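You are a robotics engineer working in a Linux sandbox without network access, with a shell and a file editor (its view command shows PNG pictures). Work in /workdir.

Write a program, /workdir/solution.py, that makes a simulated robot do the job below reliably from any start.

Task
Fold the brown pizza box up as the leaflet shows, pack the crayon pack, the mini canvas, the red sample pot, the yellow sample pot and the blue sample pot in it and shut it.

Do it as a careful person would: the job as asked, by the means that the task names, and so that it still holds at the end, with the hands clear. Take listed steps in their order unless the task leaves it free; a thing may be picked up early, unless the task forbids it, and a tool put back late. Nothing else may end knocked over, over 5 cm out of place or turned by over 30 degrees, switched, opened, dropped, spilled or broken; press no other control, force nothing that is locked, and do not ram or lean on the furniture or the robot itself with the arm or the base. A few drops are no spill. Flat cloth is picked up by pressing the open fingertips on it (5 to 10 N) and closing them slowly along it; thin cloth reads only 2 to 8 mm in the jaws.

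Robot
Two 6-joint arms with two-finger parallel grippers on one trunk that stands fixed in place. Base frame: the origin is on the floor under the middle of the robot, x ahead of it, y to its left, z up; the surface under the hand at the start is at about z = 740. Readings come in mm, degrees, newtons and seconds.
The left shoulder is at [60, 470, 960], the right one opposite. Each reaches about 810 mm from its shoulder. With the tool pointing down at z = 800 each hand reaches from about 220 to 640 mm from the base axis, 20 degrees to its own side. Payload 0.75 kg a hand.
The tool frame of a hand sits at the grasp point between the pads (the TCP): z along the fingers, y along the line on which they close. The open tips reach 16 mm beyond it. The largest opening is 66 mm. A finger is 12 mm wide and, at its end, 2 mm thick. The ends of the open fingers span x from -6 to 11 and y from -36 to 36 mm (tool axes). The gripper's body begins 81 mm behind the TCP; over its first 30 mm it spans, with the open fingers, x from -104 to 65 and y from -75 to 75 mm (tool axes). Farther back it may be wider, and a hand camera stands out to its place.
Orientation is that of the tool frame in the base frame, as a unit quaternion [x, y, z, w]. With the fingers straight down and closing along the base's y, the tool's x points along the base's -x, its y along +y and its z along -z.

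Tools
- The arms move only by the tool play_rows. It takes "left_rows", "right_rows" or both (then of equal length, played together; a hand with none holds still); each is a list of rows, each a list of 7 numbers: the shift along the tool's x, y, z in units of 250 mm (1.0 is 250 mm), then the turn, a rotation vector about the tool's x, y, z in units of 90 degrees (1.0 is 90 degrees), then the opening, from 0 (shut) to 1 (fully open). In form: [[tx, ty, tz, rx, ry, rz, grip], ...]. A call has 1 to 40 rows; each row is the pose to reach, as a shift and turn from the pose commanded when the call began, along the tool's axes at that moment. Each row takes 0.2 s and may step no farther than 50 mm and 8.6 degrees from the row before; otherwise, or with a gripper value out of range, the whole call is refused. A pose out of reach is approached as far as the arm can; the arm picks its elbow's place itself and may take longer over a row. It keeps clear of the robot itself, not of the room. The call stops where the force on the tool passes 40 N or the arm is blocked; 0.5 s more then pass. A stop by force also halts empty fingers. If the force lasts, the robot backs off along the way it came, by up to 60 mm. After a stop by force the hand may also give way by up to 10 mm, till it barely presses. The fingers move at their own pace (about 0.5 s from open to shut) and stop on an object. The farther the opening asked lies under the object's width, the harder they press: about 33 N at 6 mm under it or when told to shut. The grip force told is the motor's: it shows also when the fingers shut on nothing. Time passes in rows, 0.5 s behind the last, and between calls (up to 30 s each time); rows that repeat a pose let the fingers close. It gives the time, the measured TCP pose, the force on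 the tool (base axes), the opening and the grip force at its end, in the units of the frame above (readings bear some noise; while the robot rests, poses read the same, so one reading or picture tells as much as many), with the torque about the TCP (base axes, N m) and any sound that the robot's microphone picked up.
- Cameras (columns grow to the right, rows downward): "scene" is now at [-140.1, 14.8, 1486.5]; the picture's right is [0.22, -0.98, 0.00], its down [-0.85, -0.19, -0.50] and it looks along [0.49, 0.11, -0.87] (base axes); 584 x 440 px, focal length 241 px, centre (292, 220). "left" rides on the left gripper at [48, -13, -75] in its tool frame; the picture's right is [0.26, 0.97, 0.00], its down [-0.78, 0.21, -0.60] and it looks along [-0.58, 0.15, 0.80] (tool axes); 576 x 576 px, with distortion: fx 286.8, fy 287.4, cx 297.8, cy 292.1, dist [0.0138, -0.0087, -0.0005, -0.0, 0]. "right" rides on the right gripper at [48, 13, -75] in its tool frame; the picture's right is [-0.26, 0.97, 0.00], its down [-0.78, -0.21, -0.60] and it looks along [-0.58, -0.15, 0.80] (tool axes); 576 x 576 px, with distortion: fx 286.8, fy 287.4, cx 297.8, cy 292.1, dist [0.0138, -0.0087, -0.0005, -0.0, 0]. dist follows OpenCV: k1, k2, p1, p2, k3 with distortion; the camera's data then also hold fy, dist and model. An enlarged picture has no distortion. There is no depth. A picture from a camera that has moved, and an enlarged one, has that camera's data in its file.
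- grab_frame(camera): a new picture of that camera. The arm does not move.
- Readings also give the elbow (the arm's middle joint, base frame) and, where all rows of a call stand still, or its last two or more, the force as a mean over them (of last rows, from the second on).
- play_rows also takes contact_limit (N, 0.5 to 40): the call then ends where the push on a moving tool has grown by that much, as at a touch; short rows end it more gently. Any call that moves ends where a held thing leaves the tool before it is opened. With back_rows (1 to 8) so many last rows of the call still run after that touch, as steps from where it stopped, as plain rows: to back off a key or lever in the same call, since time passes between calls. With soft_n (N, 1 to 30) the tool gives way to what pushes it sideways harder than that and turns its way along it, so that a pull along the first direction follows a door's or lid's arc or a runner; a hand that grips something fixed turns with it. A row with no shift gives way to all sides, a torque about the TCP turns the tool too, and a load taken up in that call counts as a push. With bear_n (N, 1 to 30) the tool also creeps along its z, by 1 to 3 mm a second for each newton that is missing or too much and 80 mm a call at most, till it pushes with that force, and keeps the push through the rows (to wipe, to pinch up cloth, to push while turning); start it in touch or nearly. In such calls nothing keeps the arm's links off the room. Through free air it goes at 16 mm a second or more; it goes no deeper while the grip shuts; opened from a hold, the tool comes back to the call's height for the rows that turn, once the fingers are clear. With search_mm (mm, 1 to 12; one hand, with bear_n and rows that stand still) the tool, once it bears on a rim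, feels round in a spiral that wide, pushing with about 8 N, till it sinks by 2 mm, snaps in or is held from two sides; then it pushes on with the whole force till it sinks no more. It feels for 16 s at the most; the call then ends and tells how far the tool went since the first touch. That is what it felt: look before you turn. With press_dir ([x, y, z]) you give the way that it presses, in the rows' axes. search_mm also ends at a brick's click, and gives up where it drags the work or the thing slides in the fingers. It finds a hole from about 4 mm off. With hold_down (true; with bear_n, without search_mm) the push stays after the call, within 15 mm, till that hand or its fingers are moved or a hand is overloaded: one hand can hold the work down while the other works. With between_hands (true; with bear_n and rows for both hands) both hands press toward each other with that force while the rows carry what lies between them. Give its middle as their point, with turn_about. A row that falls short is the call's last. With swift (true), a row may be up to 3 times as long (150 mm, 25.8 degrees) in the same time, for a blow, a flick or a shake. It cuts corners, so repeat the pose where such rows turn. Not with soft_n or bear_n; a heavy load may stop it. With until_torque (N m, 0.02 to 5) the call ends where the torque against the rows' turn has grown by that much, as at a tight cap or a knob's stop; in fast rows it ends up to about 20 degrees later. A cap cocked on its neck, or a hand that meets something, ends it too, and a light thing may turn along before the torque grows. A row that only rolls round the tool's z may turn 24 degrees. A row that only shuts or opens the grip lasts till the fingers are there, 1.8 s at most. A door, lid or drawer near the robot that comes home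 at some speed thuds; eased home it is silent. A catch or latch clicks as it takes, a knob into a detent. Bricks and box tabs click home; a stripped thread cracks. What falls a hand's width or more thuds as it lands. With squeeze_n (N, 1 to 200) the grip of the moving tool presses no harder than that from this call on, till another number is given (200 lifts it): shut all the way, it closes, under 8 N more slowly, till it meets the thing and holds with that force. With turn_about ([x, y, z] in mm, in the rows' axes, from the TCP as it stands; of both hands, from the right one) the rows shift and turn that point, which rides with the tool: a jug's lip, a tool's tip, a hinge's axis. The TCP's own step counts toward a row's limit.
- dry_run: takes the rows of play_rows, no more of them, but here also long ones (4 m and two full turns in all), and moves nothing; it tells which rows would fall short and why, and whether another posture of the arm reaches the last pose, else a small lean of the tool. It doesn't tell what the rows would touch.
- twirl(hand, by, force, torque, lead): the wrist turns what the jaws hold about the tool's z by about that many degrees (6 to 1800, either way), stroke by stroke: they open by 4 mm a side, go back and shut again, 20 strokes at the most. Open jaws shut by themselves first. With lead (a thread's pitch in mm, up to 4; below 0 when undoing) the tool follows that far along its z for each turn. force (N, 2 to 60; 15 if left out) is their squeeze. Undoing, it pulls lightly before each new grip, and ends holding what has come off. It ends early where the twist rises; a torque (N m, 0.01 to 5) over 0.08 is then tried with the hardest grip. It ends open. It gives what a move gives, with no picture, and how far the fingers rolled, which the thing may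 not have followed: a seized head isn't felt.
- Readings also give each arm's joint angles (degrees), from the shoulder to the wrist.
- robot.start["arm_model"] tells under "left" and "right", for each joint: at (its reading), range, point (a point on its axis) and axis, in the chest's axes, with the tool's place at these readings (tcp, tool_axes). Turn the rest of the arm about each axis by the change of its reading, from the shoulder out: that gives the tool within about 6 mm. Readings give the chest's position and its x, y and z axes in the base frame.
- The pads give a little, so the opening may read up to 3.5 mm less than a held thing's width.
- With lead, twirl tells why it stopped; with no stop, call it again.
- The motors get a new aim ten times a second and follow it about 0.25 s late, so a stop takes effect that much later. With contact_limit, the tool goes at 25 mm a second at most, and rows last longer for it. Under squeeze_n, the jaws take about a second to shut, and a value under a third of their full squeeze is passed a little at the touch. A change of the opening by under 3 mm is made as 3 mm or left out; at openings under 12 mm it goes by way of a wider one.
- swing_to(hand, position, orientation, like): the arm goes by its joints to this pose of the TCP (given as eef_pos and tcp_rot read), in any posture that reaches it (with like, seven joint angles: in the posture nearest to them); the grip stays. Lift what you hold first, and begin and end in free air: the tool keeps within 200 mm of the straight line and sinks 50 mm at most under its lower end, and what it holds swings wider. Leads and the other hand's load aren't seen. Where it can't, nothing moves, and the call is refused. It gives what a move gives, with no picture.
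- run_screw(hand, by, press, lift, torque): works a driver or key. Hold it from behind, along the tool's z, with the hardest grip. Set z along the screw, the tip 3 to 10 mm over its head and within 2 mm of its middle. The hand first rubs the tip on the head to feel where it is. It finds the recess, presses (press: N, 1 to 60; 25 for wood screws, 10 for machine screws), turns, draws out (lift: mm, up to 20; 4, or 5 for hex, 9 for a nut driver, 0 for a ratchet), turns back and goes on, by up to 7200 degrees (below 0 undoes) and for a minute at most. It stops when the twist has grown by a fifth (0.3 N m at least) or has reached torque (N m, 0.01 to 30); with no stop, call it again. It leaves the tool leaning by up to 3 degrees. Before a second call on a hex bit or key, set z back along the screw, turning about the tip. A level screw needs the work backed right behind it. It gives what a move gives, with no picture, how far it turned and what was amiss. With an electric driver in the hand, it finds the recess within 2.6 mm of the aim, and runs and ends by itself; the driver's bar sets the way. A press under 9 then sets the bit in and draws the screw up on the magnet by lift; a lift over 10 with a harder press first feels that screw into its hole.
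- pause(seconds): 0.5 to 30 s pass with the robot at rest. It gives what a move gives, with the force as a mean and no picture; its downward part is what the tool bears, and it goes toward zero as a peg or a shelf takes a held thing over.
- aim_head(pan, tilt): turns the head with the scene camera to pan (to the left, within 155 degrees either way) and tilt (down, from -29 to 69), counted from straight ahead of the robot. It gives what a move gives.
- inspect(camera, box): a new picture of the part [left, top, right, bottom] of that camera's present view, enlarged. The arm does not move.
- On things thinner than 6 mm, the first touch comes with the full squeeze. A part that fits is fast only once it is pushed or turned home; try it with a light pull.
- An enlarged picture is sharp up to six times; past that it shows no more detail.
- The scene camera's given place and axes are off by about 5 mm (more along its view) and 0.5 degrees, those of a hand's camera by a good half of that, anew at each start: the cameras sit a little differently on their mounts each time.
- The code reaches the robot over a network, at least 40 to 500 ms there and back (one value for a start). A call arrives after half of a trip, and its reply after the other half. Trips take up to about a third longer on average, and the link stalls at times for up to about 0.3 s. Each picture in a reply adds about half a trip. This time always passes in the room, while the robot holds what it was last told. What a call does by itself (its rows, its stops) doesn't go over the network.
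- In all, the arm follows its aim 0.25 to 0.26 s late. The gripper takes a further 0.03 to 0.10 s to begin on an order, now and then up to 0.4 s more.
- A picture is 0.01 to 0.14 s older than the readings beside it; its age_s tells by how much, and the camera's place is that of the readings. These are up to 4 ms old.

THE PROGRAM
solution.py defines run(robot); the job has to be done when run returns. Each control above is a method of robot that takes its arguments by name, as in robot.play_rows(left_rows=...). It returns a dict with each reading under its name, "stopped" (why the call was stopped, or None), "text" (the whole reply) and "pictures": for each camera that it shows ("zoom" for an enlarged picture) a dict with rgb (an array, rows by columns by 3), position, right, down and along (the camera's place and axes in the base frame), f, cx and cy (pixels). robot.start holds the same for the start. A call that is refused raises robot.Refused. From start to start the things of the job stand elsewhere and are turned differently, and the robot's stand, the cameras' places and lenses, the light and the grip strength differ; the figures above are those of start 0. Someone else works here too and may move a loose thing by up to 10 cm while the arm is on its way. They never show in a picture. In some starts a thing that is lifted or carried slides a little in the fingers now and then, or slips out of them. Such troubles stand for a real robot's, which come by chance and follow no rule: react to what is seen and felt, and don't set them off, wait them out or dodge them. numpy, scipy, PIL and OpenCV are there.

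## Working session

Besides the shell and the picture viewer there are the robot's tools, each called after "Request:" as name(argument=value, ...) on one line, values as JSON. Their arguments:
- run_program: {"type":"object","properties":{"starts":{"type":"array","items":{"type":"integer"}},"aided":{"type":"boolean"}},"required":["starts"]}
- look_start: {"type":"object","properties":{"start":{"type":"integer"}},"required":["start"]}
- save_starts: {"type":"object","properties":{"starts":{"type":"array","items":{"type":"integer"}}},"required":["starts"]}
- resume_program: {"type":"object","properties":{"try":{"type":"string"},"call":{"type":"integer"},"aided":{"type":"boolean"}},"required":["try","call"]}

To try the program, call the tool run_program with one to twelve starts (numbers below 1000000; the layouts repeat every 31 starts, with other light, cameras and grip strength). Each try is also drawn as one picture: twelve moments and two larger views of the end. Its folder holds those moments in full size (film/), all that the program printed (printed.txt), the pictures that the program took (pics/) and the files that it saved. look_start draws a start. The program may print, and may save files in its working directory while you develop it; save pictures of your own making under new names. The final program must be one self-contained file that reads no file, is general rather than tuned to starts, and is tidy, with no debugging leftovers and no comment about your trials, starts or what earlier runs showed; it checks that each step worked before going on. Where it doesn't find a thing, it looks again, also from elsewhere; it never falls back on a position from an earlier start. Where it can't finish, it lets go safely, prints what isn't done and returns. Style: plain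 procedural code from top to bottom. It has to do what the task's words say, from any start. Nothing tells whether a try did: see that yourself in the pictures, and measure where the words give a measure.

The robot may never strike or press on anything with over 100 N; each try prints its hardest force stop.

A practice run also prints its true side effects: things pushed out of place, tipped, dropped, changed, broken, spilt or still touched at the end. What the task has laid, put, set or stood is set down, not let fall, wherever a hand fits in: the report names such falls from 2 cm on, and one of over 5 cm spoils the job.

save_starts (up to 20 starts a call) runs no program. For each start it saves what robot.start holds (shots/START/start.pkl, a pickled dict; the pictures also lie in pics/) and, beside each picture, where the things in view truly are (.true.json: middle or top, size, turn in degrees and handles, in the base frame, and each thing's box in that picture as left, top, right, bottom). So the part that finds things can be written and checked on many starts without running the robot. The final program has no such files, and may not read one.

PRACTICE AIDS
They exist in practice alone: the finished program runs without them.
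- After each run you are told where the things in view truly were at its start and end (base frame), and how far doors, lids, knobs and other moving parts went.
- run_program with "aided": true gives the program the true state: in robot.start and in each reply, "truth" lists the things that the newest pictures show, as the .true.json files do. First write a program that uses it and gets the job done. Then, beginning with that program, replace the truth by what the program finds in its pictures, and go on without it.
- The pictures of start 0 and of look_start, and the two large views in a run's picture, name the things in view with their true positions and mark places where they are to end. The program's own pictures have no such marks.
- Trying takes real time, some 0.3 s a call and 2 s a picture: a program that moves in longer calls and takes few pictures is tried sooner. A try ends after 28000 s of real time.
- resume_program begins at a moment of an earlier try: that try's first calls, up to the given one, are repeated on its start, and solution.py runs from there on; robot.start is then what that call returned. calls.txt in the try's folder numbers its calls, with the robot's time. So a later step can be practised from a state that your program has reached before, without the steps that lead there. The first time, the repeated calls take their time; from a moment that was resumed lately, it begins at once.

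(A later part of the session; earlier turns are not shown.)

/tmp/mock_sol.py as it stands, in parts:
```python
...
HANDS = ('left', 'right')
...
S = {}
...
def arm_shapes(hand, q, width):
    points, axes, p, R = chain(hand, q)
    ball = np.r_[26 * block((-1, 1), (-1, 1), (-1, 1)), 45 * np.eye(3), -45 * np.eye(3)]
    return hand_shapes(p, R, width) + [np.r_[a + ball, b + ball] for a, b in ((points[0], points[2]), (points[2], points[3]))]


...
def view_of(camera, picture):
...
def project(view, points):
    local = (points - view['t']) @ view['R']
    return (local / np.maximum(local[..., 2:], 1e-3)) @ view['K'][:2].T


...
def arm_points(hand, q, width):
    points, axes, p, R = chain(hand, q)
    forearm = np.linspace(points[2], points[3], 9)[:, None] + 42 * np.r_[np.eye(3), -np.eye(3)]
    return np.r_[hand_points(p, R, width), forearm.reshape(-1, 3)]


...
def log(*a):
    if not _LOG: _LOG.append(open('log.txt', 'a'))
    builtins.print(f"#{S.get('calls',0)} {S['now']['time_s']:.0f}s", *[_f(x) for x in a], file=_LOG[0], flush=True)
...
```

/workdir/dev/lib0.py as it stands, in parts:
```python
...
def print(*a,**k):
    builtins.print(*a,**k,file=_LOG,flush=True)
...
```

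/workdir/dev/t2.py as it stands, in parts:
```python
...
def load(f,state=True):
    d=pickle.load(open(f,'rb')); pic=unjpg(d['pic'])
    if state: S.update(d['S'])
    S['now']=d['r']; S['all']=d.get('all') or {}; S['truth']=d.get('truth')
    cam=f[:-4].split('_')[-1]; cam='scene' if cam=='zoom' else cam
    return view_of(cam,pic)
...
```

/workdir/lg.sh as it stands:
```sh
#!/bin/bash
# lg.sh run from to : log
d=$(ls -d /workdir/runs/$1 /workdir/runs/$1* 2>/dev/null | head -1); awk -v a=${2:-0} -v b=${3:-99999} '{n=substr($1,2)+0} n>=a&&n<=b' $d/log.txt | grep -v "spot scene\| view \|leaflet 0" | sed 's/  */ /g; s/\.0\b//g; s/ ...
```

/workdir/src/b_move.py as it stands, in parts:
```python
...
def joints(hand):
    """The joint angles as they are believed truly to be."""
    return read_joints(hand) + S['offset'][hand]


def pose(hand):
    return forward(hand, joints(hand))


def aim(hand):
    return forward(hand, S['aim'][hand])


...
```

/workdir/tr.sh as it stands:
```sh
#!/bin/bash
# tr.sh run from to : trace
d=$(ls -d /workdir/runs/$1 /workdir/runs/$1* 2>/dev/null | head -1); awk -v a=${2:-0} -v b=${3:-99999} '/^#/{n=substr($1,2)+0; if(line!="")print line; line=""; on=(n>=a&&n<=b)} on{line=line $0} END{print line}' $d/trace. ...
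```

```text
truly, at the start (base frame, mm): brown pizza box middle [379.0, 99.0, 741.0], turned 3.0 degrees; crayon pack middle [495.0, -158.0, 748.0], turned -48.0 degrees; brown pizza box inside top [379.0, 100.0, 742.0], turned 3.0 degrees; mini canvas middle [267.0, -225.0, 748.0], turned 13.0 degrees; red sample pot middle [440.0, -249.0, 749.0], turned -122.0 degrees; yellow sample pot middle [625.0, -149.0, 749.0], turned 153.0 degrees; blue sample pot middle [363.0, -271.0, 749.0], turned -87.0 degrees; brown pizza box left side middle [262.0, 93.0, 741.0], turned to 0.0 degrees (shut 90.0, open 0.0); brown pizza box front wall middle [385.0, -21.0, 741.0], turned to -0.0 degrees (shut 90.0, open 0.0); brown pizza box wall top middle [387.0, -50.0, 741.0], turned to -0.0 degrees (shut 90.0, open 0.0); brown pizza box left front ear middle [269.0, -28.0, 741.0], turned to -0.0 degrees (shut 90.0, open 0.0); brown pizza box inner wall middle [388.0, -78.0, 741.0], turned to -0.0 degrees (shut 90.0, open 0.0); brown pizza box right side middle [496.0, 105.0, 741.0], turned to 0.0 degrees (shut 90.0, open 0.0); brown pizza box back wall middle [373.0, 220.0, 741.0], turned to -0.0 degrees (shut 90.0, open 0.0); brown pizza box right front ear middle [502.0, -16.0, 741.0], turned to -0.0 degrees (shut 90.0, open 0.0); brown pizza box left back ear middle [256.0, 213.0, 741.0], turned to 0.0 degrees (shut 90.0, open 0.0)
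truly, at the end (base frame, mm): brown pizza box middle [367.0, -40.0, 741.0], turned -3.0 degrees; crayon pack middle [524.0, -194.0, 748.0], turned -59.0 degrees; brown pizza box inside top [367.0, -39.0, 742.0], turned -3.0 degrees; mini canvas middle [267.0, -225.0, 748.0], turned 13.0 degrees; red sample pot middle [440.0, -249.0, 749.0], turned -122.0 degrees; yellow sample pot middle [625.0, -149.0, 749.0], turned 153.0 degrees; blue sample pot middle [363.0, -271.0, 749.0], turned -87.0 degrees; brown pizza box back wall middle [373.0, 81.0, 741.0], turned to -0.0 degrees (shut 90.0, open 0.0); brown pizza box left back ear middle [308.0, 56.0, 767.0], turned to 88.7 degrees (shut 90.0, open 0.0); brown pizza box right back ear middle [435.0, 50.0, 767.0], turned to 89.2 degrees (shut 90.0, open 0.0); brown pizza box lid middle [378.0, 198.0, 741.0], turned to 0.0 degrees (shut 90.0, open 0.0); brown pizza box left lid wing middle [270.0, 207.0, 741.0], turned to 0.4 degrees (shut 90.0, open 0.0); brown pizza box right lid wing middle [487.0, 196.0, 743.0], turned to 4.4 degrees (shut 90.0, open 0.0); brown pizza box left side middle [276.0, -35.0, 767.0], turned to 89.2 degrees (shut 90.0, open 0.0); brown pizza box right side middle [459.0, -44.0, 767.0], turned to 89.2 degrees (shut 90.0, open 0.0); box leaflet middle [673.0, 158.0, 873.0], turned -96.0 degrees
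truly, parts that move: brown pizza box left side turns from 90 (shut) to 0 (open) degrees: 0 at the start, 0 to 148.6 on the way, 89.2 at the end; brown pizza box front wall turns from 90 (shut) to 0 (open) degrees: -0 at the start, -0 to 90.9 on the way, 89.5 at the end; brown pizza box wall top turns from 90 (shut) to 0 (open) degrees: -0 at the start, -0 to 102.4 on the way, 89.7 at the end; brown pizza box left front ear turns from 90 (shut) to 0 (open) degrees: -0 at the start, -26.5 to 155.1 on the way, 89.6 at the end; brown pizza box inner wall turns from 90 (shut) to 0 (open) degrees: -0 at the start, -0 to 107 on the way, 89.5 at the end; brown pizza box right side turns from 90 (shut) to 0 (open) degrees: 0 at the start, 0 to 150.2 on the way, 89.2 at the end; brown pizza box back wall turns from 90 (shut) to 0 (open) degrees: -0 at the start, -0.1 to 0.2 on the way, -0 at the end; brown pizza box right front ear turns from 90 (shut) to 0 (open) degrees: -0 at the start, -27.7 to 154.8 on the way, 89.6 at the end
Not done: the lid's far wing does not stand

start 52: the program ran to its end; ended at 1508 s after 681 calls; force stops 8, the hardest at 42 N; side effects: none; picture: runs/087_start52/film.png
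truly, at the start (base frame, mm): brown pizza box middle [325.0, 166.0, 741.0], turned 11.0 degrees; crayon pack middle [363.0, -188.0, 748.0], turned -96.0 degrees; brown pizza box inside top [325.0, 167.0, 742.0], turned 11.0 degrees; mini canvas middle [321.0, -265.0, 748.0], turned 81.0 degrees; red sample pot middle [607.0, -229.0, 749.0], turned 149.0 degrees; yellow sample pot middle [429.0, -93.0, 749.0], turned 33.0 degrees; blue sample pot middle [542.0, -282.0, 749.0], turned -101.0 degrees; brown pizza box left front ear middle [235.0, 24.0, 741.0], turned to -0.0 degrees (shut 90.0, open 0.0); brown pizza box front wall middle [349.0, 48.0, 741.0], turned to -0.0 degrees (shut 90.0, open 0.0); brown pizza box wall top middle [355.0, 20.0, 741.0], turned to -0.0 degrees (shut 90.0, open 0.0); brown pizza box left side middle [211.0, 143.0, 741.0], turned to 0.0 degrees (shut 90.0, open 0.0); brown pizza box inner wall middle [360.0, -8.0, 741.0], turned to -0.0 degrees (shut 90.0, open 0.0); brown pizza box right front ear middle [464.0, 70.0, 741.0], turned to -0.0 degrees (shut 90.0, open 0.0); brown pizza box right side middle [440.0, 189.0, 741.0], turned to -0.0 degrees (shut 90.0, open 0.0); brown pizza box left back ear middle [188.0, 261.0, 741.0], turned to 0.0 degrees (shut 90.0, open 0.0); brown pizza box back wall middle [302.0, 284.0, 741.0], turned to -0.0 degrees (shut 90.0, open 0.0)
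truly, at the end (base frame, mm): brown pizza box wall top middle [354.0, -140.0, 793.0], turned to 89.3 degrees (shut 90.0, open 0.0); brown pizza box front wall middle [354.0, -143.0, 767.0], turned to 89.5 degrees (shut 90.0, open 0.0); brown pizza box left front ear middle [293.0, -134.0, 767.0], turned to 89.6 degrees (shut 90.0, open 0.0); brown pizza box inner wall middle [355.0, -137.0, 767.0], turned to 90.0 degrees (shut 90.0, open 0.0); brown pizza box lid flap middle [355.0, -134.0, 765.0], turned to 86.7 degrees (shut 90.0, open 0.0)
truly, parts that move: brown pizza box left front ear turns from 90 (shut) to 0 (open) degrees: -0 at the start, -25.8 to 155.2 on the way, 89.6 at the end; brown pizza box front wall turns from 90 (shut) to 0 (open) degrees: -0 at the start, -0 to 91.3 on the way, 89.5 at the end; brown pizza box wall top turns from 90 (shut) to 0 (open) degrees: -0 at the start, -0 to 102.2 on the way, 89.3 at the end; brown pizza box left side turns from 90 (shut) to 0 (open) degrees: 0 at the start, 0 to 148.3 on the way, 89.2 at the end; brown pizza box inner wall turns from 90 (shut) to 0 (open) degrees: -0 at the start, -0 to 106.1 on the way, 90 at the end; brown pizza box right front ear turns from 90 (shut) to 0 (open) degrees: -0 at the start, -24.1 to 155.1 on the way, 89.6 at the end; brown pizza box right side turns from 90 (shut) to 0 (open) degrees: -0 at the start, -0 to 148.1 on the way, 89.4 at the end; brown pizza box left back ear turns from 90 (shut) to 0 (open) degrees: 0 at the start, -25.7 to 155 on the way, 91.1 at the end
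```

```bash
cd /workdir; python3 sum.py 087 2>&1 | cut -c1-330; grep -h "HITCH\|STOP\|GAVE" runs/087_start{38,51,52,91,90,77}/log.txt | cut -c1-200 | head -90
```

```text
38 ['1521s', 'DONE'] lid 91.6/92.7 takes 7 drags 2 {'pack': 6}
     odd {'right lid wing': 94.8}
     #301 STOP stopped in row 10 (left hand): the force on the tool passed its limit at 42 N (the readings are
     #303 HITCH far wing stopped in row 10 (left hand): the force on the tool passed its limit at 42 N (the re
     #314 STOP stopped in row 10 (left hand): the force on the tool passed its limit at 41 N (the readings are
     #316 HITCH far wing stopped in row 10 (left hand): the force on the tool passed its limit at 41 N (the re
     #327 STOP stopped in row 10 (left hand): the force on the tool passed its limit at 42 N (the readings are
     #329 HITCH far wing stopped in row 10 (left hand): the force on the tool passed its limit at 42 N (the re
     #340 STOP stopped in row 10 (left hand): the force on the tool passed its limit at 42 N (the readings are
     #342 HITCH far wing stopped in row 10 (left hand): the force on the tool passed its limit at 42 N (the re
43 ['1300s', 'DONE'] lid 94.6/92.1 takes 8 drags 3 {'front': 2, 'pack': 6}
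     odd {'right lid wing': 96.2}
     #314 STOP stopped in row 3 (right hand): the held thing left the tool; the commanded pose is now the meas
     #317 STOP stopped in row 3 (right hand): the held thing left the tool; the commanded pose is now the meas
49 ['1400s', 'DONE'] lid 94.7/92.6 takes 7 drags 2 {'front': 2, 'near wing': 3, 'pack': 6}
     odd {'right lid wing': 98.9}
     #297 STOP stopped in row 3 (right hand): the held thing left the tool; the commanded pose is now the meas
     #300 STOP stopped in row 3 (right hand): the held thing left the tool; the commanded pose is now the meas
50 ['1400s', 'DONE'] lid 95.6/92.5 takes 8 drags 2 {'near wing': 3, 'pack': 6}
     odd {'right lid wing': 96.4}
     #302 STOP stopped in row 3 (right hand): the held thing left the tool; the commanded pose is now the meas
     #305 STOP stopped in row 3 (right hand): the held thing left the tool; the commanded pose is now the meas
51 ['1118s', 'GAVE'] lid  takes 1 drags 3 {'far wing': 4}
     odd {'back wall': -0.1, 'lid flap': 0.0, 'left lid wing': 0.4, 'lid': 0.2, 'right lid wing': 4.4}
     #270 STOP stopped in row 3 (right hand): the held thing left the tool; the commanded pose is now the meas
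     #290 STOP stopped in row 10 (left hand): the force on the tool passed its limit at 41 N (the readings are
     #291 REFUSED it found no way there; nothing moved
     #291 HITCH far wing stopped in row 10 (left hand): the force on the tool passed its limit at 41 N (the re
     #302 STOP stopped in row 10 (left hand): the force on the tool passed its limit at 41 N (the readings are
     #303 REFUSED it found no way there; nothing moved
     #303 HITCH far wing stopped in row 10 (left hand): the force on the tool passed its limit at 41 N (the re
     #314 STOP stopped in row 10 (left hand): the force on the tool passed its limit at 41 N (the readings are
52 ['1508s', 'DONE'] lid 93.1/93.3 takes 7 drags 3 {'near wing': 2, 'pack': 6}
     odd {'right lid wing': 95.6}
     #112 STOP stopped in row 5 (left hand): the force on the tool passed its limit at 40 N (the readings are 
     #114 HITCH near side stopped in row 5 (left hand): the force on the tool passed its limit at 40 N (the re
     #117 stray
     #309 STOP stopped in row 3 (right hand): the held thing left the tool; the commanded pose is now the meas
     #329 STOP stopped in row 10 (left hand): the force on the tool passed its limit at 41 N (the readings are
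     #331 HITCH far wing stopped in row 10 (left hand): the force on the tool passed its limit at 41 N (the re
     #342 STOP stopped in row 10 (left hand): the force on the tool passed its limit at 40 N (the readings are
     #343 REFUSED it found no way there; nothing moved
65 ['1239s', 'DONE'] lid 94.8/92.9 takes 8 drags 2 {'pack': 6}
68 ['1350s', 'DONE'] lid 95.2/93.2 takes 10 drags 2 {'front': 2, 'near wing': 2, 'pack': 6}
     odd {'right lid wing': 94.7}
     #345 STOP stopped in row 3 (right hand): the held thing left the tool; the commanded pose is now the meas
77 ['1239s', 'DONE'] lid 95.0/92.9 takes 8 drags 4 {'pack': 6}
     odd {'right lid wing': 95.5}
     #317 STOP stopped in row 4 (left hand): the force on the tool passed its limit at 40 N (the readings are 
87 ['1238s', 'DONE'] lid 95.0/92.6 takes 7 drags 3 {'pack': 6}
     odd {'right lid wing': 94.6}
90 ['1532s', 'GAVE'] lid  takes 11 drags 9 {'front': 3, 'near wing': 2, 'pack': 6}
     odd {'back wall': 25.8, 'lid': -1.6, 'lid flap': 59.6, 'right lid wing': 96.1}
     #418 STOP stopped in row 2 (right hand): the held thing left the tool; the commanded pose is now the meas
     #564 stray
     #697 HITCH lid neither hand can slide the box
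     #698 HITCH lid neither hand can slide the box
     #699 HITCH lid neither hand can slide the box
     #700 HITCH lid neither hand can slide the box
     #701 HITCH lid neither hand can slide the box
     #702 HITCH lid neither hand can slide the box
91 ['1316s', 'GAVE'] lid  takes 2 drags 2 {'near side': 2}
     odd {'back wall': 0.1, 'lid flap': 0.0, 'lid': -0.1, 'right lid wing': 0.1, 'left lid wing': 0.1}
     #342 STOP stopped in row 12 (left hand): the force on the tool passed its limit at 40 N (the readings are
     #344 HITCH far wing stopped in row 12 (left hand): the force on the tool passed its limit at 40 N (the re
     #356 STOP stopped in row 12 (left hand): the force on the tool passed its limit at 40 N (the readings are
     #358 HITCH far wing stopped in row 12 (left hand): the force on the tool passed its limit at 40 N (the re
     #370 STOP stopped in row 12 (left hand): the force on the tool passed its limit at 40 N (the readings are
     #372 HITCH far wing stopped in row 12 (left hand): the force on the tool passed its limit at 40 N (the re
     #384 STOP stopped in row 12 (left hand): the force on the tool passed its limit at 41 N (the readings are
     #386 HITCH far wing stopped in row 12 (left hand): the force on the tool passed its limit at 41 N (the re
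far side 12.0: 16 16 15 25 15 16 16 16 16 16 17 17; far wing 11.5: 26 27 26 27 1 25 26 28 26 7 25; far wing 13.5: 0; far wing 15.5: 0; far wing 17.5: 4; flap 11.5: 27 29 13 27 26 26 27 31 32 32; front 8.5: 2; front 10.5: 16; front 11.0: 7 0 5 14 13 14 18 0 17 14 0 16; front 13.0: 16 19 13; near side 12.5: 13 14 10 13 14 22 22 25
#301 730s   STOP stopped in row 10 (left hand): the force on the tool passed its limit at 42 N (the readings are from after the
#303 732s HITCH far wing stopped in row 10 (left hand): the force on the tool passed its limit at 42 N (the readings are from after the stop) (hand on the other arm); the commanded pose is now the mea
#314 765s   STOP stopped in row 10 (left hand): the force on the tool passed its limit at 41 N (the readings are from after the
#316 766s HITCH far wing stopped in row 10 (left hand): the force on the tool passed its limit at 41 N (the readings are from after the stop) (hand on the other arm); the commanded pose is now the mea
#327 799s   STOP stopped in row 10 (left hand): the force on the tool passed its limit at 42 N (the readings are from after the
#329 801s HITCH far wing stopped in row 10 (left hand): the force on the tool passed its limit at 42 N (the readings are from after the stop) (hand on the other arm); the commanded pose is now the mea
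#340 834s   STOP stopped in row 10 (left hand): the force on the tool passed its limit at 42 N (the readings are from after the
#342 836s HITCH far wing stopped in row 10 (left hand): the force on the tool passed its limit at 42 N (the readings are from after the stop) (hand on the other arm); the commanded pose is now the mea
#353 869s   STOP stopped in row 10 (left hand): the force on the tool passed its limit at 40 N (the readings are from after the
#355 870s HITCH far wing stopped in row 10 (left hand): the force on the tool passed its limit at 40 N (the readings are from after the stop) (hand on the other arm); the commanded pose is now the mea
#366 903s   STOP stopped in row 10 (left hand): the force on the tool passed its limit at 41 N (the readings are from after the
#368 905s HITCH far wing stopped in row 10 (left hand): the force on the tool passed its limit at 41 N (the readings are from after the stop) (hand on the other arm); the commanded pose is now the mea
#379 937s   STOP stopped in row 10 (left hand): the force on the tool passed its limit at 41 N (the readings are from after the
#381 939s HITCH far wing stopped in row 10 (left hand): the force on the tool passed its limit at 41 N (the readings are from after the stop) (hand on the other arm); the commanded pose is now the mea
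#392 972s   STOP stopped in row 10 (left hand): the force on the tool passed its limit at 40 N (the readings are from after the
#394 974s HITCH far wing stopped in row 10 (left hand): the force on the tool passed its limit at 40 N (the readings are from after the stop) (hand on the other arm); the commanded pose is now the mea
#270 628s   STOP stopped in row 3 (right hand): the held thing left the tool; the commanded pose is now the measured one
#290 678s   STOP stopped in row 10 (left hand): the force on the tool passed its limit at 41 N (the readings are from after the
#291 678s HITCH far wing stopped in row 10 (left hand): the force on the tool passed its limit at 41 N (the readings are from after the stop) (hand on the other arm); the commanded pose is now the mea
#302 712s   STOP stopped in row 10 (left hand): the force on the tool passed its limit at 41 N (the readings are from after the
#303 713s HITCH far wing stopped in row 10 (left hand): the force on the tool passed its limit at 41 N (the readings are from after the stop) (hand on the other arm); the commanded pose is now the mea
#314 746s   STOP stopped in row 10 (left hand): the force on the tool passed its limit at 41 N (the readings are from after the
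#315 746s HITCH far wing stopped in row 10 (left hand): the force on the tool passed its limit at 41 N (the readings are from after the stop) (hand on the other arm); the commanded pose is now the mea
#326 778s   STOP stopped in row 10 (left hand): the force on the tool passed its limit at 42 N (the readings are from after the
#327 779s HITCH far wing stopped in row 10 (left hand): the force on the tool passed its limit at 42 N (the readings are from after the stop) (hand on the other arm); the commanded pose is now the mea
#338 811s   STOP stopped in row 10 (left hand): the force on the tool passed its limit at 41 N (the readings are from after the
#339 812s HITCH far wing stopped in row 10 (left hand): the force on the tool passed its limit at 41 N (the readings are from after the stop) (hand on the other arm); the commanded pose is now the mea
#350 843s   STOP stopped in row 10 (left hand): the force on the tool passed its limit at 40 N (the readings are from after the
#351 844s HITCH far wing stopped in row 10 (left hand): the force on the tool passed its limit at 40 N (the readings are from after the stop) (hand on the other arm); the commanded pose is now the mea
#362 876s   STOP stopped in row 10 (left hand): the force on the tool passed its limit at 41 N (the readings are from after the
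#363 877s HITCH far wing stopped in row 10 (left hand): the force on the tool passed its limit at 41 N (the readings are from after the stop) (hand on the other arm); the commanded pose is now the mea
#374 909s   STOP stopped in row 10 (left hand): the force on the tool passed its limit at 41 N (the readings are from after the
#375 910s HITCH far wing stopped in row 10 (left hand): the force on the tool passed its limit at 41 N (the readings are from after the stop) (hand on the other arm); the commanded pose is now the mea
#468 1118s GAVE UP the lid's far wing does not stand
#112 266s   STOP stopped in row 5 (left hand): the force on the tool passed its limit at 40 N (the readings are from after the 
#114 268s HITCH near side stopped in row 5 (left hand): the force on the tool passed its limit at 40 N (the readings are from after the stop); the commanded pose is now the measured one
#309 705s   STOP stopped in row 3 (right hand): the held thing left the tool; the commanded pose is now the measured one
#329 752s   STOP stopped in row 10 (left hand): the force on the tool passed its limit at 41 N (the readings are from after the
#331 754s HITCH far wing stopped in row 10 (left hand): the force on the tool passed its limit at 41 N (the readings are from after the stop) (hand on the other arm); the commanded pose is now the mea
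#342 784s   STOP stopped in row 10 (left hand): the force on the tool passed its limit at 40 N (the readings are from after the
#343 784s HITCH far wing stopped in row 10 (left hand): the force on the tool passed its limit at 40 N (the readings are from after the stop) (hand on the other arm); the commanded pose is now the mea
#354 816s   STOP stopped in row 10 (left hand): the force on the tool passed its limit at 40 N (the readings are from after the
#355 817s HITCH far wing stopped in row 10 (left hand): the force on the tool passed its limit at 40 N (the readings are from after the stop) (hand on the other arm); the commanded pose is now the mea
#367 850s   STOP stopped in row 10 (left hand): the force on the tool passed its limit at 42 N (the readings are from after the
#369 852s HITCH far wing stopped in row 10 (left hand): the force on the tool passed its limit at 42 N (the readings are from after the stop) (hand on the other arm); the commanded pose is now the mea
#380 882s   STOP stopped in row 10 (left hand): the force on the tool passed its limit at 42 N (the readings are from after the
#382 884s HITCH far wing stopped in row 10 (left hand): the force on the tool passed its limit at 42 N (the readings are from after the stop) (hand on the other arm); the commanded pose is now the mea
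#394 916s   STOP stopped in row 10 (left hand): the force on the tool passed its limit at 42 N (the readings are from after the
#396 918s HITCH far wing stopped in row 10 (left hand): the force on the tool passed its limit at 42 N (the readings are from after the stop) (hand on the other arm); the commanded pose is now the mea
#407 947s   STOP stopped in row 10 (left hand): the force on the tool passed its limit at 40 N (the readings are from after the
#409 949s HITCH far wing stopped in row 10 (left hand): the force on the tool passed its limit at 40 N (the readings are from after the stop) (hand on the other arm); the commanded pose is now the mea
#342 887s   STOP stopped in row 12 (left hand): the force on the tool passed its limit at 40 N (the readings are from after the
#344 889s HITCH far wing stopped in row 12 (left hand): the force on the tool passed its limit at 40 N (the readings are from after the stop) (hand on the other arm); the commanded pose is now the mea
#356 925s   STOP stopped in row 12 (left hand): the force on the tool passed its limit at 40 N (the readings are from after the
#358 927s HITCH far wing stopped in row 12 (left hand): the force on the tool passed its limit at 40 N (the readings are from after the stop) (hand on the other arm); the commanded pose is now the mea
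#370 963s   STOP stopped in row 12 (left hand): the force on the tool passed its limit at 40 N (the readings are from after the
#372 965s HITCH far wing stopped in row 12 (left hand): the force on the tool passed its limit at 40 N (the readings are from after the stop) (hand on the other arm); the commanded pose is now the mea
#384 1002s   STOP stopped in row 12 (left hand): the force on the tool passed its limit at 41 N (the readings are from after the
#386 1004s HITCH far wing stopped in row 12 (left hand): the force on the tool passed its limit at 41 N (the readings are from after the stop) (hand on the other arm); the commanded pose is now the me
#398 1040s   STOP stopped in row 13 (left hand): the force on the tool passed its limit at 40 N (the readings are from after the
#400 1042s HITCH far wing stopped in row 13 (left hand): the force on the tool passed its limit at 40 N (the readings are from after the stop) (hand on the other arm); the commanded pose is now the me
#412 1079s   STOP stopped in row 12 (left hand): the force on the tool passed its limit at 40 N (the readings are from after the
#414 1081s HITCH far wing stopped in row 12 (left hand): the force on the tool passed its limit at 40 N (the readings are from after the stop) (hand on the other arm); the commanded pose is now the me
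#426 1117s   STOP stopped in row 12 (left hand): the force on the tool passed its limit at 40 N (the readings are from after the
#428 1119s HITCH far wing stopped in row 12 (left hand): the force on the tool passed its limit at 40 N (the readings are from after the stop) (hand on the other arm); the commanded pose is now the me
#440 1155s   STOP stopped in row 12 (left hand): the force on the tool passed its limit at 45 N (the readings are from after the
#442 1157s HITCH far wing stopped in row 12 (left hand): the force on the tool passed its limit at 45 N (the readings are from after the stop) (hand on the other arm); the commanded pose is now the me
#454 1193s   STOP stopped in row 13 (left hand): the force on the tool passed its limit at 43 N (the readings are from after the
#456 1196s HITCH far wing stopped in row 13 (left hand): the force on the tool passed its limit at 43 N (the readings are from after the stop) (hand on the other arm); the commanded pose is now the me
#468 1231s   STOP stopped in row 12 (left hand): the force on the tool passed its limit at 40 N (the readings are from after the
#470 1234s HITCH far wing stopped in row 12 (left hand): the force on the tool passed its limit at 40 N (the readings are from after the stop) (hand on the other arm); the commanded pose is now the me
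#482 1269s   STOP stopped in row 12 (left hand): the force on the tool passed its limit at 40 N (the readings are from after the
#484 1272s HITCH far wing stopped in row 12 (left hand): the force on the tool passed its limit at 40 N (the readings are from after the stop) (hand on the other arm); the commanded pose is now the me
#496 1308s   STOP stopped in row 13 (left hand): the force on the tool passed its limit at 40 N (the readings are from after the
#498 1311s HITCH far wing stopped in row 13 (left hand): the force on the tool passed its limit at 40 N (the readings are from after the stop) (hand on the other arm); the commanded pose is now the me
#500 1316s GAVE UP the lid's far wing does not stand (stopped in row 13 (left hand): the force on the tool passed its limit at 40 N (the readings are from after the stop) (hand on the other arm); the 
#418 935s   STOP stopped in row 2 (right hand): the held thing left the tool; the commanded pose is now the measured one
#697 1532s HITCH lid neither hand can slide the box
#698 1532s HITCH lid neither hand can slide the box
#699 1532s HITCH lid neither hand can slide the box
#700 1532s HITCH lid neither hand can slide the box
#701 1532s HITCH lid neither hand can slide the box
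#702 1532s HITCH lid neither hand can slide the box
#703 1532s HITCH lid neither hand can slide the box
#704 1532s HITCH lid neither hand can slide the box
#705 1532s HITCH lid neither hand can slide the box
#706 1532s HITCH lid neither hand can slide the box
#707 1532s HITCH lid neither hand can slide the box
#708 1532s HITCH lid neither hand can slide the box
#708 1532s GAVE UP the lid does not stay shut (neither hand can slide the box)
```

```bash
cd /workdir; ./lg.sh 087_start38 285 304 | grep -v spot | cut -c1-250; ./tr.sh 087_start38 292 303 | cut -c1-200; for s in 51 52 91 65 68 77 87 90 43 49 50; do echo $s; grep "plan far wing" runs/087_start$s/log.txt | cut -c1-150 | uniq -f 2 | tail -3; done; grep -n "STOP" runs/087_start38/log.txt | head -1;  grep "HITCH far" runs/087_start{38,51,52}/log.txt | cut -c130-230 | sort | uniq -c
```

```text
#289 689s see [397.4 64.9 -1] 0.94 [4.4 -1.1 -0] {front=(90.4 89.5) top=(89.7 84.5)}
#291 698s >> heard: click, click
#293 701s plan far wing [397.4 64.9 -1] (far wing [380 -45 -4] 11) least 11
#298 721s travel left 220 80 17 need 4.7 got 4.3
#300 727s see [397.3 64.9 -1.1] 0.96 [4.3 -1.1 -0.1]
#301 730s STOP stopped in row 10 (left hand): the force on the tool passed its limit at 42 N (the readings are from after the
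#303 732s HITCH far wing stopped in row 10 (left hand): the force on the tool passed its limit at 42 N (the readings are from after the stop) (hand on the other arm); the commanded pose is now the mea
#292 roll_front {near side=89.2} r tip [0.6 -88.5 119.3] err [0.6 0.1 -0.7] F [5.1 6.6 0.5] g 0 pin 22
#294 lift_off l tip [0.9 53.6 80.9] err [-0.6 0.1 -0.5] F [1.7 -1.6 0.6] g 0
#295 travel l tip [-117.6 492.1 232.4] err [-1.4 -1.1 -1.6] F [0.4 -0.4 -1.4] g 66
#296 lift_off r tip [0.6 -89.2 132] err [-0.1 -0.6 -2] F [0.2 -0.1 -1.6] g 0
#297 travel r tip [-97.7 -516.7 235.3] err [0.6 -0 1.3] F [0.1 -0.2 0] g 66
#298 travel r tip [1.5 -12.4 72.6] err [-0.4 -0.9 1.9] F [-0.1 0.9 0.1] g 0
#299 travel l tip [15.1 108 105.3] err [12.3 -12.8 35.3] F [-2.2 2.7 20.3] g 0
#301 drag {x=394}
#303 swin drag {y=67} r tip [1.6 -30.6 3.5] err [-0 0.1 0] F [3.8 6.4 4.2] g 0 l tip [21.5 102.6 62.8] err [-0.3 0.1 0.3] F [0.8 -1.3 0.8] g 0

51
#418 1004s plan far wing [390.2 -36.6 -2.2] least 1
#437 1042s plan far wing [390.2 -36.7 -2.2] (far wing [370.0 -40.0 -4.0] 12) least 12
#450 1078s plan far wing [372.2 -40.1 -3.2] (far wing [370.0 -40.0 -4.0] 12) least 12
52
#413 954s plan far wing [402.5 74.6 -1.6] (far wing [370.0 -40.0 -4.0] 12) least 12
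#424 981s plan far wing [381.3 7.1 -2.8] (far wing [370.0 -40.0 -4.0] 12) least 12
#437 1010s plan far wing [370.2 -39.1 -3.5] least 11
91
#460 1201s plan far wing [359.2 38.7 3.9] (far wing [355.0 -35.0 0.0] 13) (near wing [365.0 -35.0 -4.0] 12) least 12
#474 1239s plan far wing [359.3 38.6 3.9] (far wing [355.0 -35.0 0.0] 13) (near wing [365.0 -35.0 -4.0] 12) least 12
#488 1277s plan far wing [359.4 38.3 3.9] (far wing [355.0 -35.0 0.0] 13) (near wing [365.0 -35.0 -4.0] 12) least 12
65
#316 710s plan far wing [391.1 45.9 -3.1] (far wing [365.0 -40.0 -4.0] 13) least 13
#331 746s plan far wing [367.2 -36.6 -4.1] least 10
68
#358 806s plan far wing [395.4 71.1 -2.6] (far wing [375.0 -45.0 -4.0] 14) least 14
#375 846s plan far wing [375.2 -44.5 -4.2] least 13
77
#328 699s plan far wing [405.6 4.5 7.1] (far wing [390.0 -40.0 4.0] 3) least 3
#341 730s plan far wing [390.7 -37.7 5.1] (near wing [390.0 -45.0 0.0] 11) least 8
87
#321 723s plan far wing [440.7 35.4 -6.6] (far wing [395.0 -55.0 -8.0] 8) least 8
#338 762s plan far wing [396.0 -54.5 -7.6] least 7
90
#431 955s plan far wing [327.9 128.9 -6.2] (far wing [325.0 -15.0 -12.0] 1) (back [305.0 30.0 -8.0] 5) least 1
#443 984s plan far wing [326.3 60.8 -5.7] (far wing [325.0 -15.0 -12.0] 1) (back [305.0 30.0 -8.0] 5) least 1
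#456 1014s plan far wing [325.5 -15.4 -11.1] (back [305.0 30.0 -8.0] 5) least 0
43
#329 734s plan far wing [393.1 82.7 -0.3] (far wing [390.0 -50.0 -4.0] 11) least 11
#341 763s plan far wing [391.5 16.1 -0.8] (far wing [390.0 -50.0 -4.0] 11) least 11
#354 794s plan far wing [391.7 -48.0 -3.4] least 9
49
#312 775s plan far wing [393.5 66.9 2.8] (far wing [390.0 -45.0 0.0] 11) least 11
#329 818s plan far wing [391.7 -40.8 0.3] least 7
50
#317 761s plan far wing [385.0 69.0 -9.8] (far wing [380.0 -50.0 -8.0] 11) least 11
#334 806s plan far wing [380.1 -48.3 -8.7] least 9
174:#301 730s   STOP stopped in row 10 (left hand): the force on the tool passed its limit at 42 N (the readings are from after the
     23 the readings are from after the stop) (hand on the other arm); the commanded pose is now the measured
```

```bash
cd /workdir; cat dev/v1.py | head -30; ls runs/087_start38/v030* runs/087_start51/v028[5-9]* runs/087_start91/v034*; cat > /tmp/v2.py <<'E'
import sys
ARGS=sys.argv[1:]
__name__='x'
exec(open('/workdir/dev/t2.py').read())
import glob
from PIL import Image
ims=[]
for run,n in zip(ARGS[::2],ARGS[1::2]):
    d=pickle.load(open(glob.glob(f'/workdir/runs/{run}/v{int(n):04d}_*.pkl')[0],'rb')); S.update(d['S']); S['now']=d['r']
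    pic=dict(d['pic'],rgb=cv2.imdecode(d['pic']['rgb'],1)); v=view_of('scene',pic)
    im=cv2.resize(pic['rgb'],None,fx=1.3,fy=1.3)
    P={}
    for h in HANDS:
        q=joints(h); P[h]=arm_points(h,q,0)
        for s in arm_shapes(h,q,0)[:6]:
            cv2.polylines(im,[cv2.convexHull(np.round(project(v,s)*1.3).astype(np.int32))],True,(255,0,0) if h=='left' else (0,255,0))
        print(h,q.round(),pose(h)[0].round(),pose(h)[1].T.round(2).tolist(),'aim',aim(h)[0].round())
    dd,i=cKDTree(P['right']).query(P['left']); k=dd.argmin(); print('gap',dd.min(),[((P[h][j]-pose(h)[0])@pose(h)[1]).round() for h,j in (('left',k),('right',i[k]))])
    ims.append(im)
Image.fromarray(np.hstack(ims)).save('/workdir/pics/a.png')
E
python3 /tmp/v2.py 087_start38 300 087_start91 341
```

```text
import sys
ARGS=sys.argv[1:]
exec(open('/workdir/dev/t2.py').read())
d=sorted(glob.glob(f'/workdir/runs/{ARGS[0]}*'))[0]; ims=[]
for a in ARGS[1:]:
    for f in sorted(glob.glob(f'{d}/v{int(a):04d}_*.pkl')):
        v=load(f); im=draw(v,S.get('box') if not os.environ.get('NB') else None,hid=False)
        if not os.environ.get('NB'):
          for h in HANDS:
            for s in(-1,1):
                p,R=forward(h,v['joints'][h]+S['offset'][h]); pts=np.array([[x,s*v['width'][h]/2,16] for x in(-3,9)])@R.T+p
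                if ((pts-v['t'])@v['R'][:,2]).min()>10: cv2.polylines(im,[np.round(project(v,pts)*8).astype(np.int32)],False,(0,255,0),1,cv2.LINE_AA,3)
        cv2.putText(im,a,(5,20),0,.7,(255,255,0),2); ims.append(im)
sheet(ims,int(os.environ.get('C',3)),int(os.environ.get('W',560)))
runs/087_start38/v0300_zoom.pkl
runs/087_start38/v0306_zoom.pkl
runs/087_start38/v0307_zoom.pkl
runs/087_start51/v0289_zoom.pkl
runs/087_start91/v0341_zoom.pkl
runs/087_start91/v0347_zoom.pkl
runs/087_start91/v0348_zoom.pkl
left [40. 25. 94.  1. 56. 55.] [413. 174. 861.] [[-0.96, -0.27, -0.04], [-0.27, 0.96, -0.08], [0.06, -0.06, -1.0]] aim [402. 186. 826.]
right [56. 58. 45.  0. 68. -3.] [399.  35. 800.] [[-0.51, -0.85, -0.15], [-0.86, 0.52, -0.0], [0.08, 0.13, -0.99]] aim [397.  50. 826.]
gap 6.219182040141976 [array([ -9., -59., -72.]), array([-112.,   14., -128.])]
left [ 47.  23. 100.  -0.  53. 107.] [360. 152. 853.] [[-0.5, -0.86, 0.02], [-0.86, 0.5, -0.07], [0.05, -0.05, -1.0]] aim [352. 162. 826.]
right [58. 59. 42. -0. 82. -1.] [364.  17. 807.] [[-0.51, -0.86, 0.04], [-0.86, 0.51, -0.01], [-0.02, -0.04, -1.0]] aim [361.  27. 826.]
gap 9.463767972244062 [array([ -9., -59., -72.]), array([-112.,   14., -128.])]
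```

View /workdir/pics/a.png

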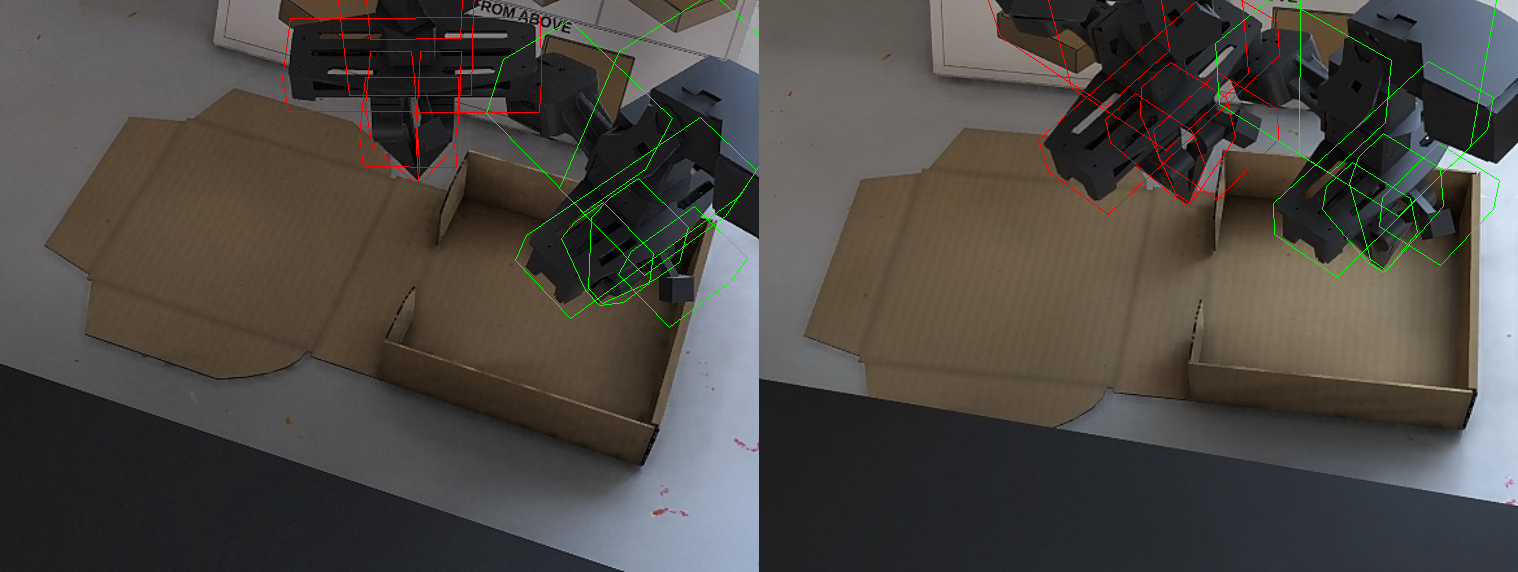

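```bash
cd /workdir; python3 - <<'E'
import glob,re,collections
for f in sorted(glob.glob('runs/08[67]_*/log.txt')):
    step=''; out=[]
    for l in open(f):
        w=l.split()
        if w[2]=='STEP': step=' '.join(w[3:])
        if w[2]=='plan': step='plan '+w[3]
        if w[2]=='travel': out.append(f"{step}:{w[3][0]} {w[4]},{w[5]} {w[8]}/{w[10]}")
    print(f[5:16],'; '.join(f'{k} x{n}' if n>1 else k for k,n in collections.Counter(out).items())[:600])
E
sed -n '/plan lid/,$p' runs/087_start90/log.txt | grep -v spot | head -5 | cut -c1-200; grep "plan \|dragged" runs/087_start90/log.txt | cut -c1-200 | tail -42 | head -32
```

```text
086_start65 plan near:r None,0 -22.0/-18.1; plan far:l None,0 3.7/6.4; plan far:l 220,80 5.4/5.1 x8
086_start68 plan far:r None,0 -22.0/-18.5
086_start72 near side:l None,0 5.5/7.5
086_start76 
086_start77 plan far:l 220,80 9.8/9.8
086_start78 near wing:l None,0 3.4/8.0
086_start79 plan far:l 220,80 10.0/9.4
086_start87 
086_start90 
086_start91 plan far:l 220,80 10.2/6.0
087_start38 plan far:l 220,80 4.7/4.3; plan far:l None,0 -1.61/2.0; plan far:l 220,80 4.8/4.4; plan far:l None,0 -1.69/1.89; plan far:l 220,80 4.8/4.3; plan far:l None,0 -2.3/1.39; plan far:l 220,80 4.7/4.5; plan far:l None,0 -2.5/1.36; plan far:l 0,0 4.6/4.6 x2; plan far:l None,0 -0.74/2.0; plan far:l None,0 -0.58/1.57; plan far:l 0,0 4.5/4.8; plan far:l None,0 -0.59/1.18; plan far:l 0,0 4.5/4.9; plan far:l None,0 0.4/2.1; plan far:l None,0 4.4/4.5; far wing:l None,0 0.52/1.85
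087_start43 
087_start49 plan far:l None,0 0.38/3.4; far wing:l None,0 0.12/3.5
087_start50 plan far:l None,0 3.5/6.5; far wing:l None,0 0.28/6.2
087_start51 plan far:l 220,80 4.8/4.3; plan far:l None,0 -2.1/2.2; plan far:l 220,80 4.7/4.5 x2; plan far:l None,0 -0.34/1.35; plan far:l None,0 -0.2/1.93; plan far:l 220,80 4.6/4.6; plan far:l None,0 -0.04/2.5; plan far:l 0,0 4.5/4.7 x2; plan far:l None,0 0.16/2.3; plan far:l None,0 -0.06/1.7; plan far:l 0,0 4.6/4.7; plan far:l None,0 -0.04/1.08; plan far:l 0,0 4.5/4.8; plan far:l None,0 -0.23/1.38; plan far:l None,0 4.5/4.5; far wing:l None,0 -0.8/1.28
087_start52 plan far:l 220,80 4.7/4.3; plan far:l None,0 -1.57/2.6; plan far:l 220,80 4.8/4.4; plan far:l None,0 -0.11/3.1; plan far:l 220,80 4.6/4.6 x2; plan far:l None,0 -0.55/1.22; plan far:l 220,80 4.7/4.6; plan far:l None,0 -1.06/1.37; plan far:l None,0 0.43/1.37; plan far:l 0,0 4.5/4.8; plan far:l None,0 -0.44/1.92; plan far:l 0,0 4.5/4.9; plan far:l None,0 -0.94/2.6
087_start65 
087_start68 plan far:l None,0 4.2/5.1; far wing:l None,0 0.86/3.4
087_start77 plan far:l None,0 6.5/7.7; far wing:l None,0 -0.96/3.2
087_start87 
087_start90 near wing:l None,0 6.8/6.9; pack:l 90,0 20.8/26.4
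087_start91 plan far:l 0,0 6.9/7.3; plan far:l None,0 -0.54/1.44; plan far:l 0,0 6.9/7.4 x6; plan far:l None,0 -1.72/0.86; plan far:l None,0 -0.0/1.86; plan far:l None,0 -0.16/1.2; plan far:l None,0 -0.42/1.11; plan far:l None,0 -0.53/1.48; plan far:l None,0 -0.56/1.51; plan far:l 0,0 6.9/7.5 x5; plan far:l None,0 -1.71/1.4; plan far:l None,0 0.54/1.5; plan far:l None,0 0.2/2.2; plan far:l None,0 -1.18/1.57
#695 1525s plan lid [302.1 25.3 -8.9] (lid [310.0 85.0 -8.0] 12) least 12
#697 1532s HITCH lid neither hand can slide the box
#698 1532s   see [301.6 25.1 -9.2] share 0.81  [3.6 0.1 -0.2] {back=(24.7 25.8) lid=(0.0 -1.6)}
#698 1532s plan lid [301.6 25.1 -9.2] (lid [310.0 85.0 -8.0] 12) least 12
#698 1532s HITCH lid neither hand can slide the box
#210 469s plan near side [390.4 112.3 -9.0] (roll [325.0 130.0 -12.0] 13) (far wing [325.0 -15.0 -12.0] 1) (back [305.0 30.0 -8.0] 5) least 1
#236 526s plan far back ear [393.0 111.7 -9.8] (roll [325.0 130.0 -12.0] 13) (far wing [325.0 -15.0 -12.0] 1) (back [305.0 30.0 -8.0] 5) least 1
#261 585s plan near back ear [393.0 112.1 -9.8] (roll [325.0 130.0 -12.0] 13) (far wing [325.0 -15.0 -12.0] 1) (back [305.0 30.0 -8.0] 5) least 1
#280 626s plan far front ear [393.4 111.7 -10.0] (roll [325.0 130.0 -12.0] 13) (far wing [325.0 -15.0 -12.0] 1) (back [305.0 30.0 -8.0] 5) least 1
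#305 686s plan near front ear [394.1 110.5 -10.0] (roll [325.0 130.0 -12.0] 13) (far wing [325.0 -15.0 -12.0] 1) (back [305.0 30.0 -8.0] 5) least 1
#324 729s plan front [394.4 110.1 -10.1] (roll [325.0 130.0 -12.0] 13) (far wing [325.0 -15.0 -12.0] 1) (back [305.0 30.0 -8.0] 5) least 1
#343 776s plan front [395.8 110.3 -7.4] (roll [325.0 130.0 -8.0] 11) (far wing [325.0 -15.0 -12.0] 1) (back [305.0 30.0 -8.0] 5) least 1
#355 800s plan front [396.0 110.3 -7.1] (roll [325.0 130.0 -8.0] 11) (far wing [325.0 -15.0 -12.0] 1) (back [305.0 30.0 -8.0] 5) least 1
#383 856s plan roll [397.3 110.0 -5.7] (roll [325.0 130.0 -8.0] 11) (far wing [325.0 -15.0 -12.0] 1) (back [305.0 30.0 -8.0] 5) least 1
#394 887s dragged (left) [397.0 109.0 -5.8] [325.0 130.0 -8.0] [327.5 130.9 -6.3]
#395 887s plan roll [327.5 130.9 -6.3] (far wing [325.0 -15.0 -12.0] 1) (back [305.0 30.0 -8.0] 5) least 1
#431 955s plan far wing [327.9 128.9 -6.2] (far wing [325.0 -15.0 -12.0] 1) (back [305.0 30.0 -8.0] 5) least 1
#442 984s dragged (left) [327.7 129.0 -6.2] [325.0 -15.0 -12.0] [326.3 60.8 -5.7]
#443 984s plan far wing [326.3 60.8 -5.7] (far wing [325.0 -15.0 -12.0] 1) (back [305.0 30.0 -8.0] 5) least 1
#455 1014s dragged (right left) [326.3 60.8 -5.7] [325.0 -15.0 -12.0] [325.5 -15.4 -11.1]
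#456 1014s plan far wing [325.5 -15.4 -11.1] (back [305.0 30.0 -8.0] 5) least 0
#480 1067s plan near wing [324.2 -14.4 -10.3] (near wing [310.0 -10.0 -16.0] 5) (back [305.0 30.0 -8.0] 5) least 5
#498 1110s dragged (right left) [324.2 -14.3 -10.3] [310.0 -10.0 -16.0] [310.9 -10.5 -15.5]
#499 1110s plan near wing [310.9 -10.5 -15.5] (back [305.0 30.0 -8.0] 5) least 4
#515 1145s plan near wing [311.1 -9.9 -15.5] (back [305.0 30.0 -8.0] 5) least 4
#534 1180s plan flap [310.7 -10.9 -16.4] (back [305.0 30.0 -8.0] 5) least 4
#554 1217s plan back [310.4 -10.7 -16.5] (back [305.0 30.0 -8.0] 5) least 5
#574 1264s dragged (right left) [310.3 -11.1 -16.5] [305.0 30.0 -8.0] [301.7 30.1 -9.4]
#575 1264s plan back [301.7 30.1 -9.4] least 2
#603 1339s plan pack [301.1 24.5 -9.2] (lid [310.0 85.0 -8.0] 12) least 9
#621 1382s plan pack [301.2 24.6 -9.2] (lid [310.0 85.0 -8.0] 12) least 9
#640 1422s plan pack [301.3 25.0 -9.2] (lid [310.0 85.0 -8.0] 12) least 9
#659 1460s plan pack [301.8 25.3 -9.1] (lid [310.0 85.0 -8.0] 12) least 10
#678 1490s plan pack [301.4 24.7 -9.1] (lid [310.0 85.0 -8.0] 12) least 9
#694 1525s plan pack [301.8 25.1 -9.1] (lid [310.0 85.0 -8.0] 12) least 10
#695 1525s plan lid [302.1 25.3 -8.9] (lid [310.0 85.0 -8.0] 12) least 12
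#698 1532s plan lid [301.6 25.1 -9.2] (lid [310.0 85.0 -8.0] 12) least 12
```

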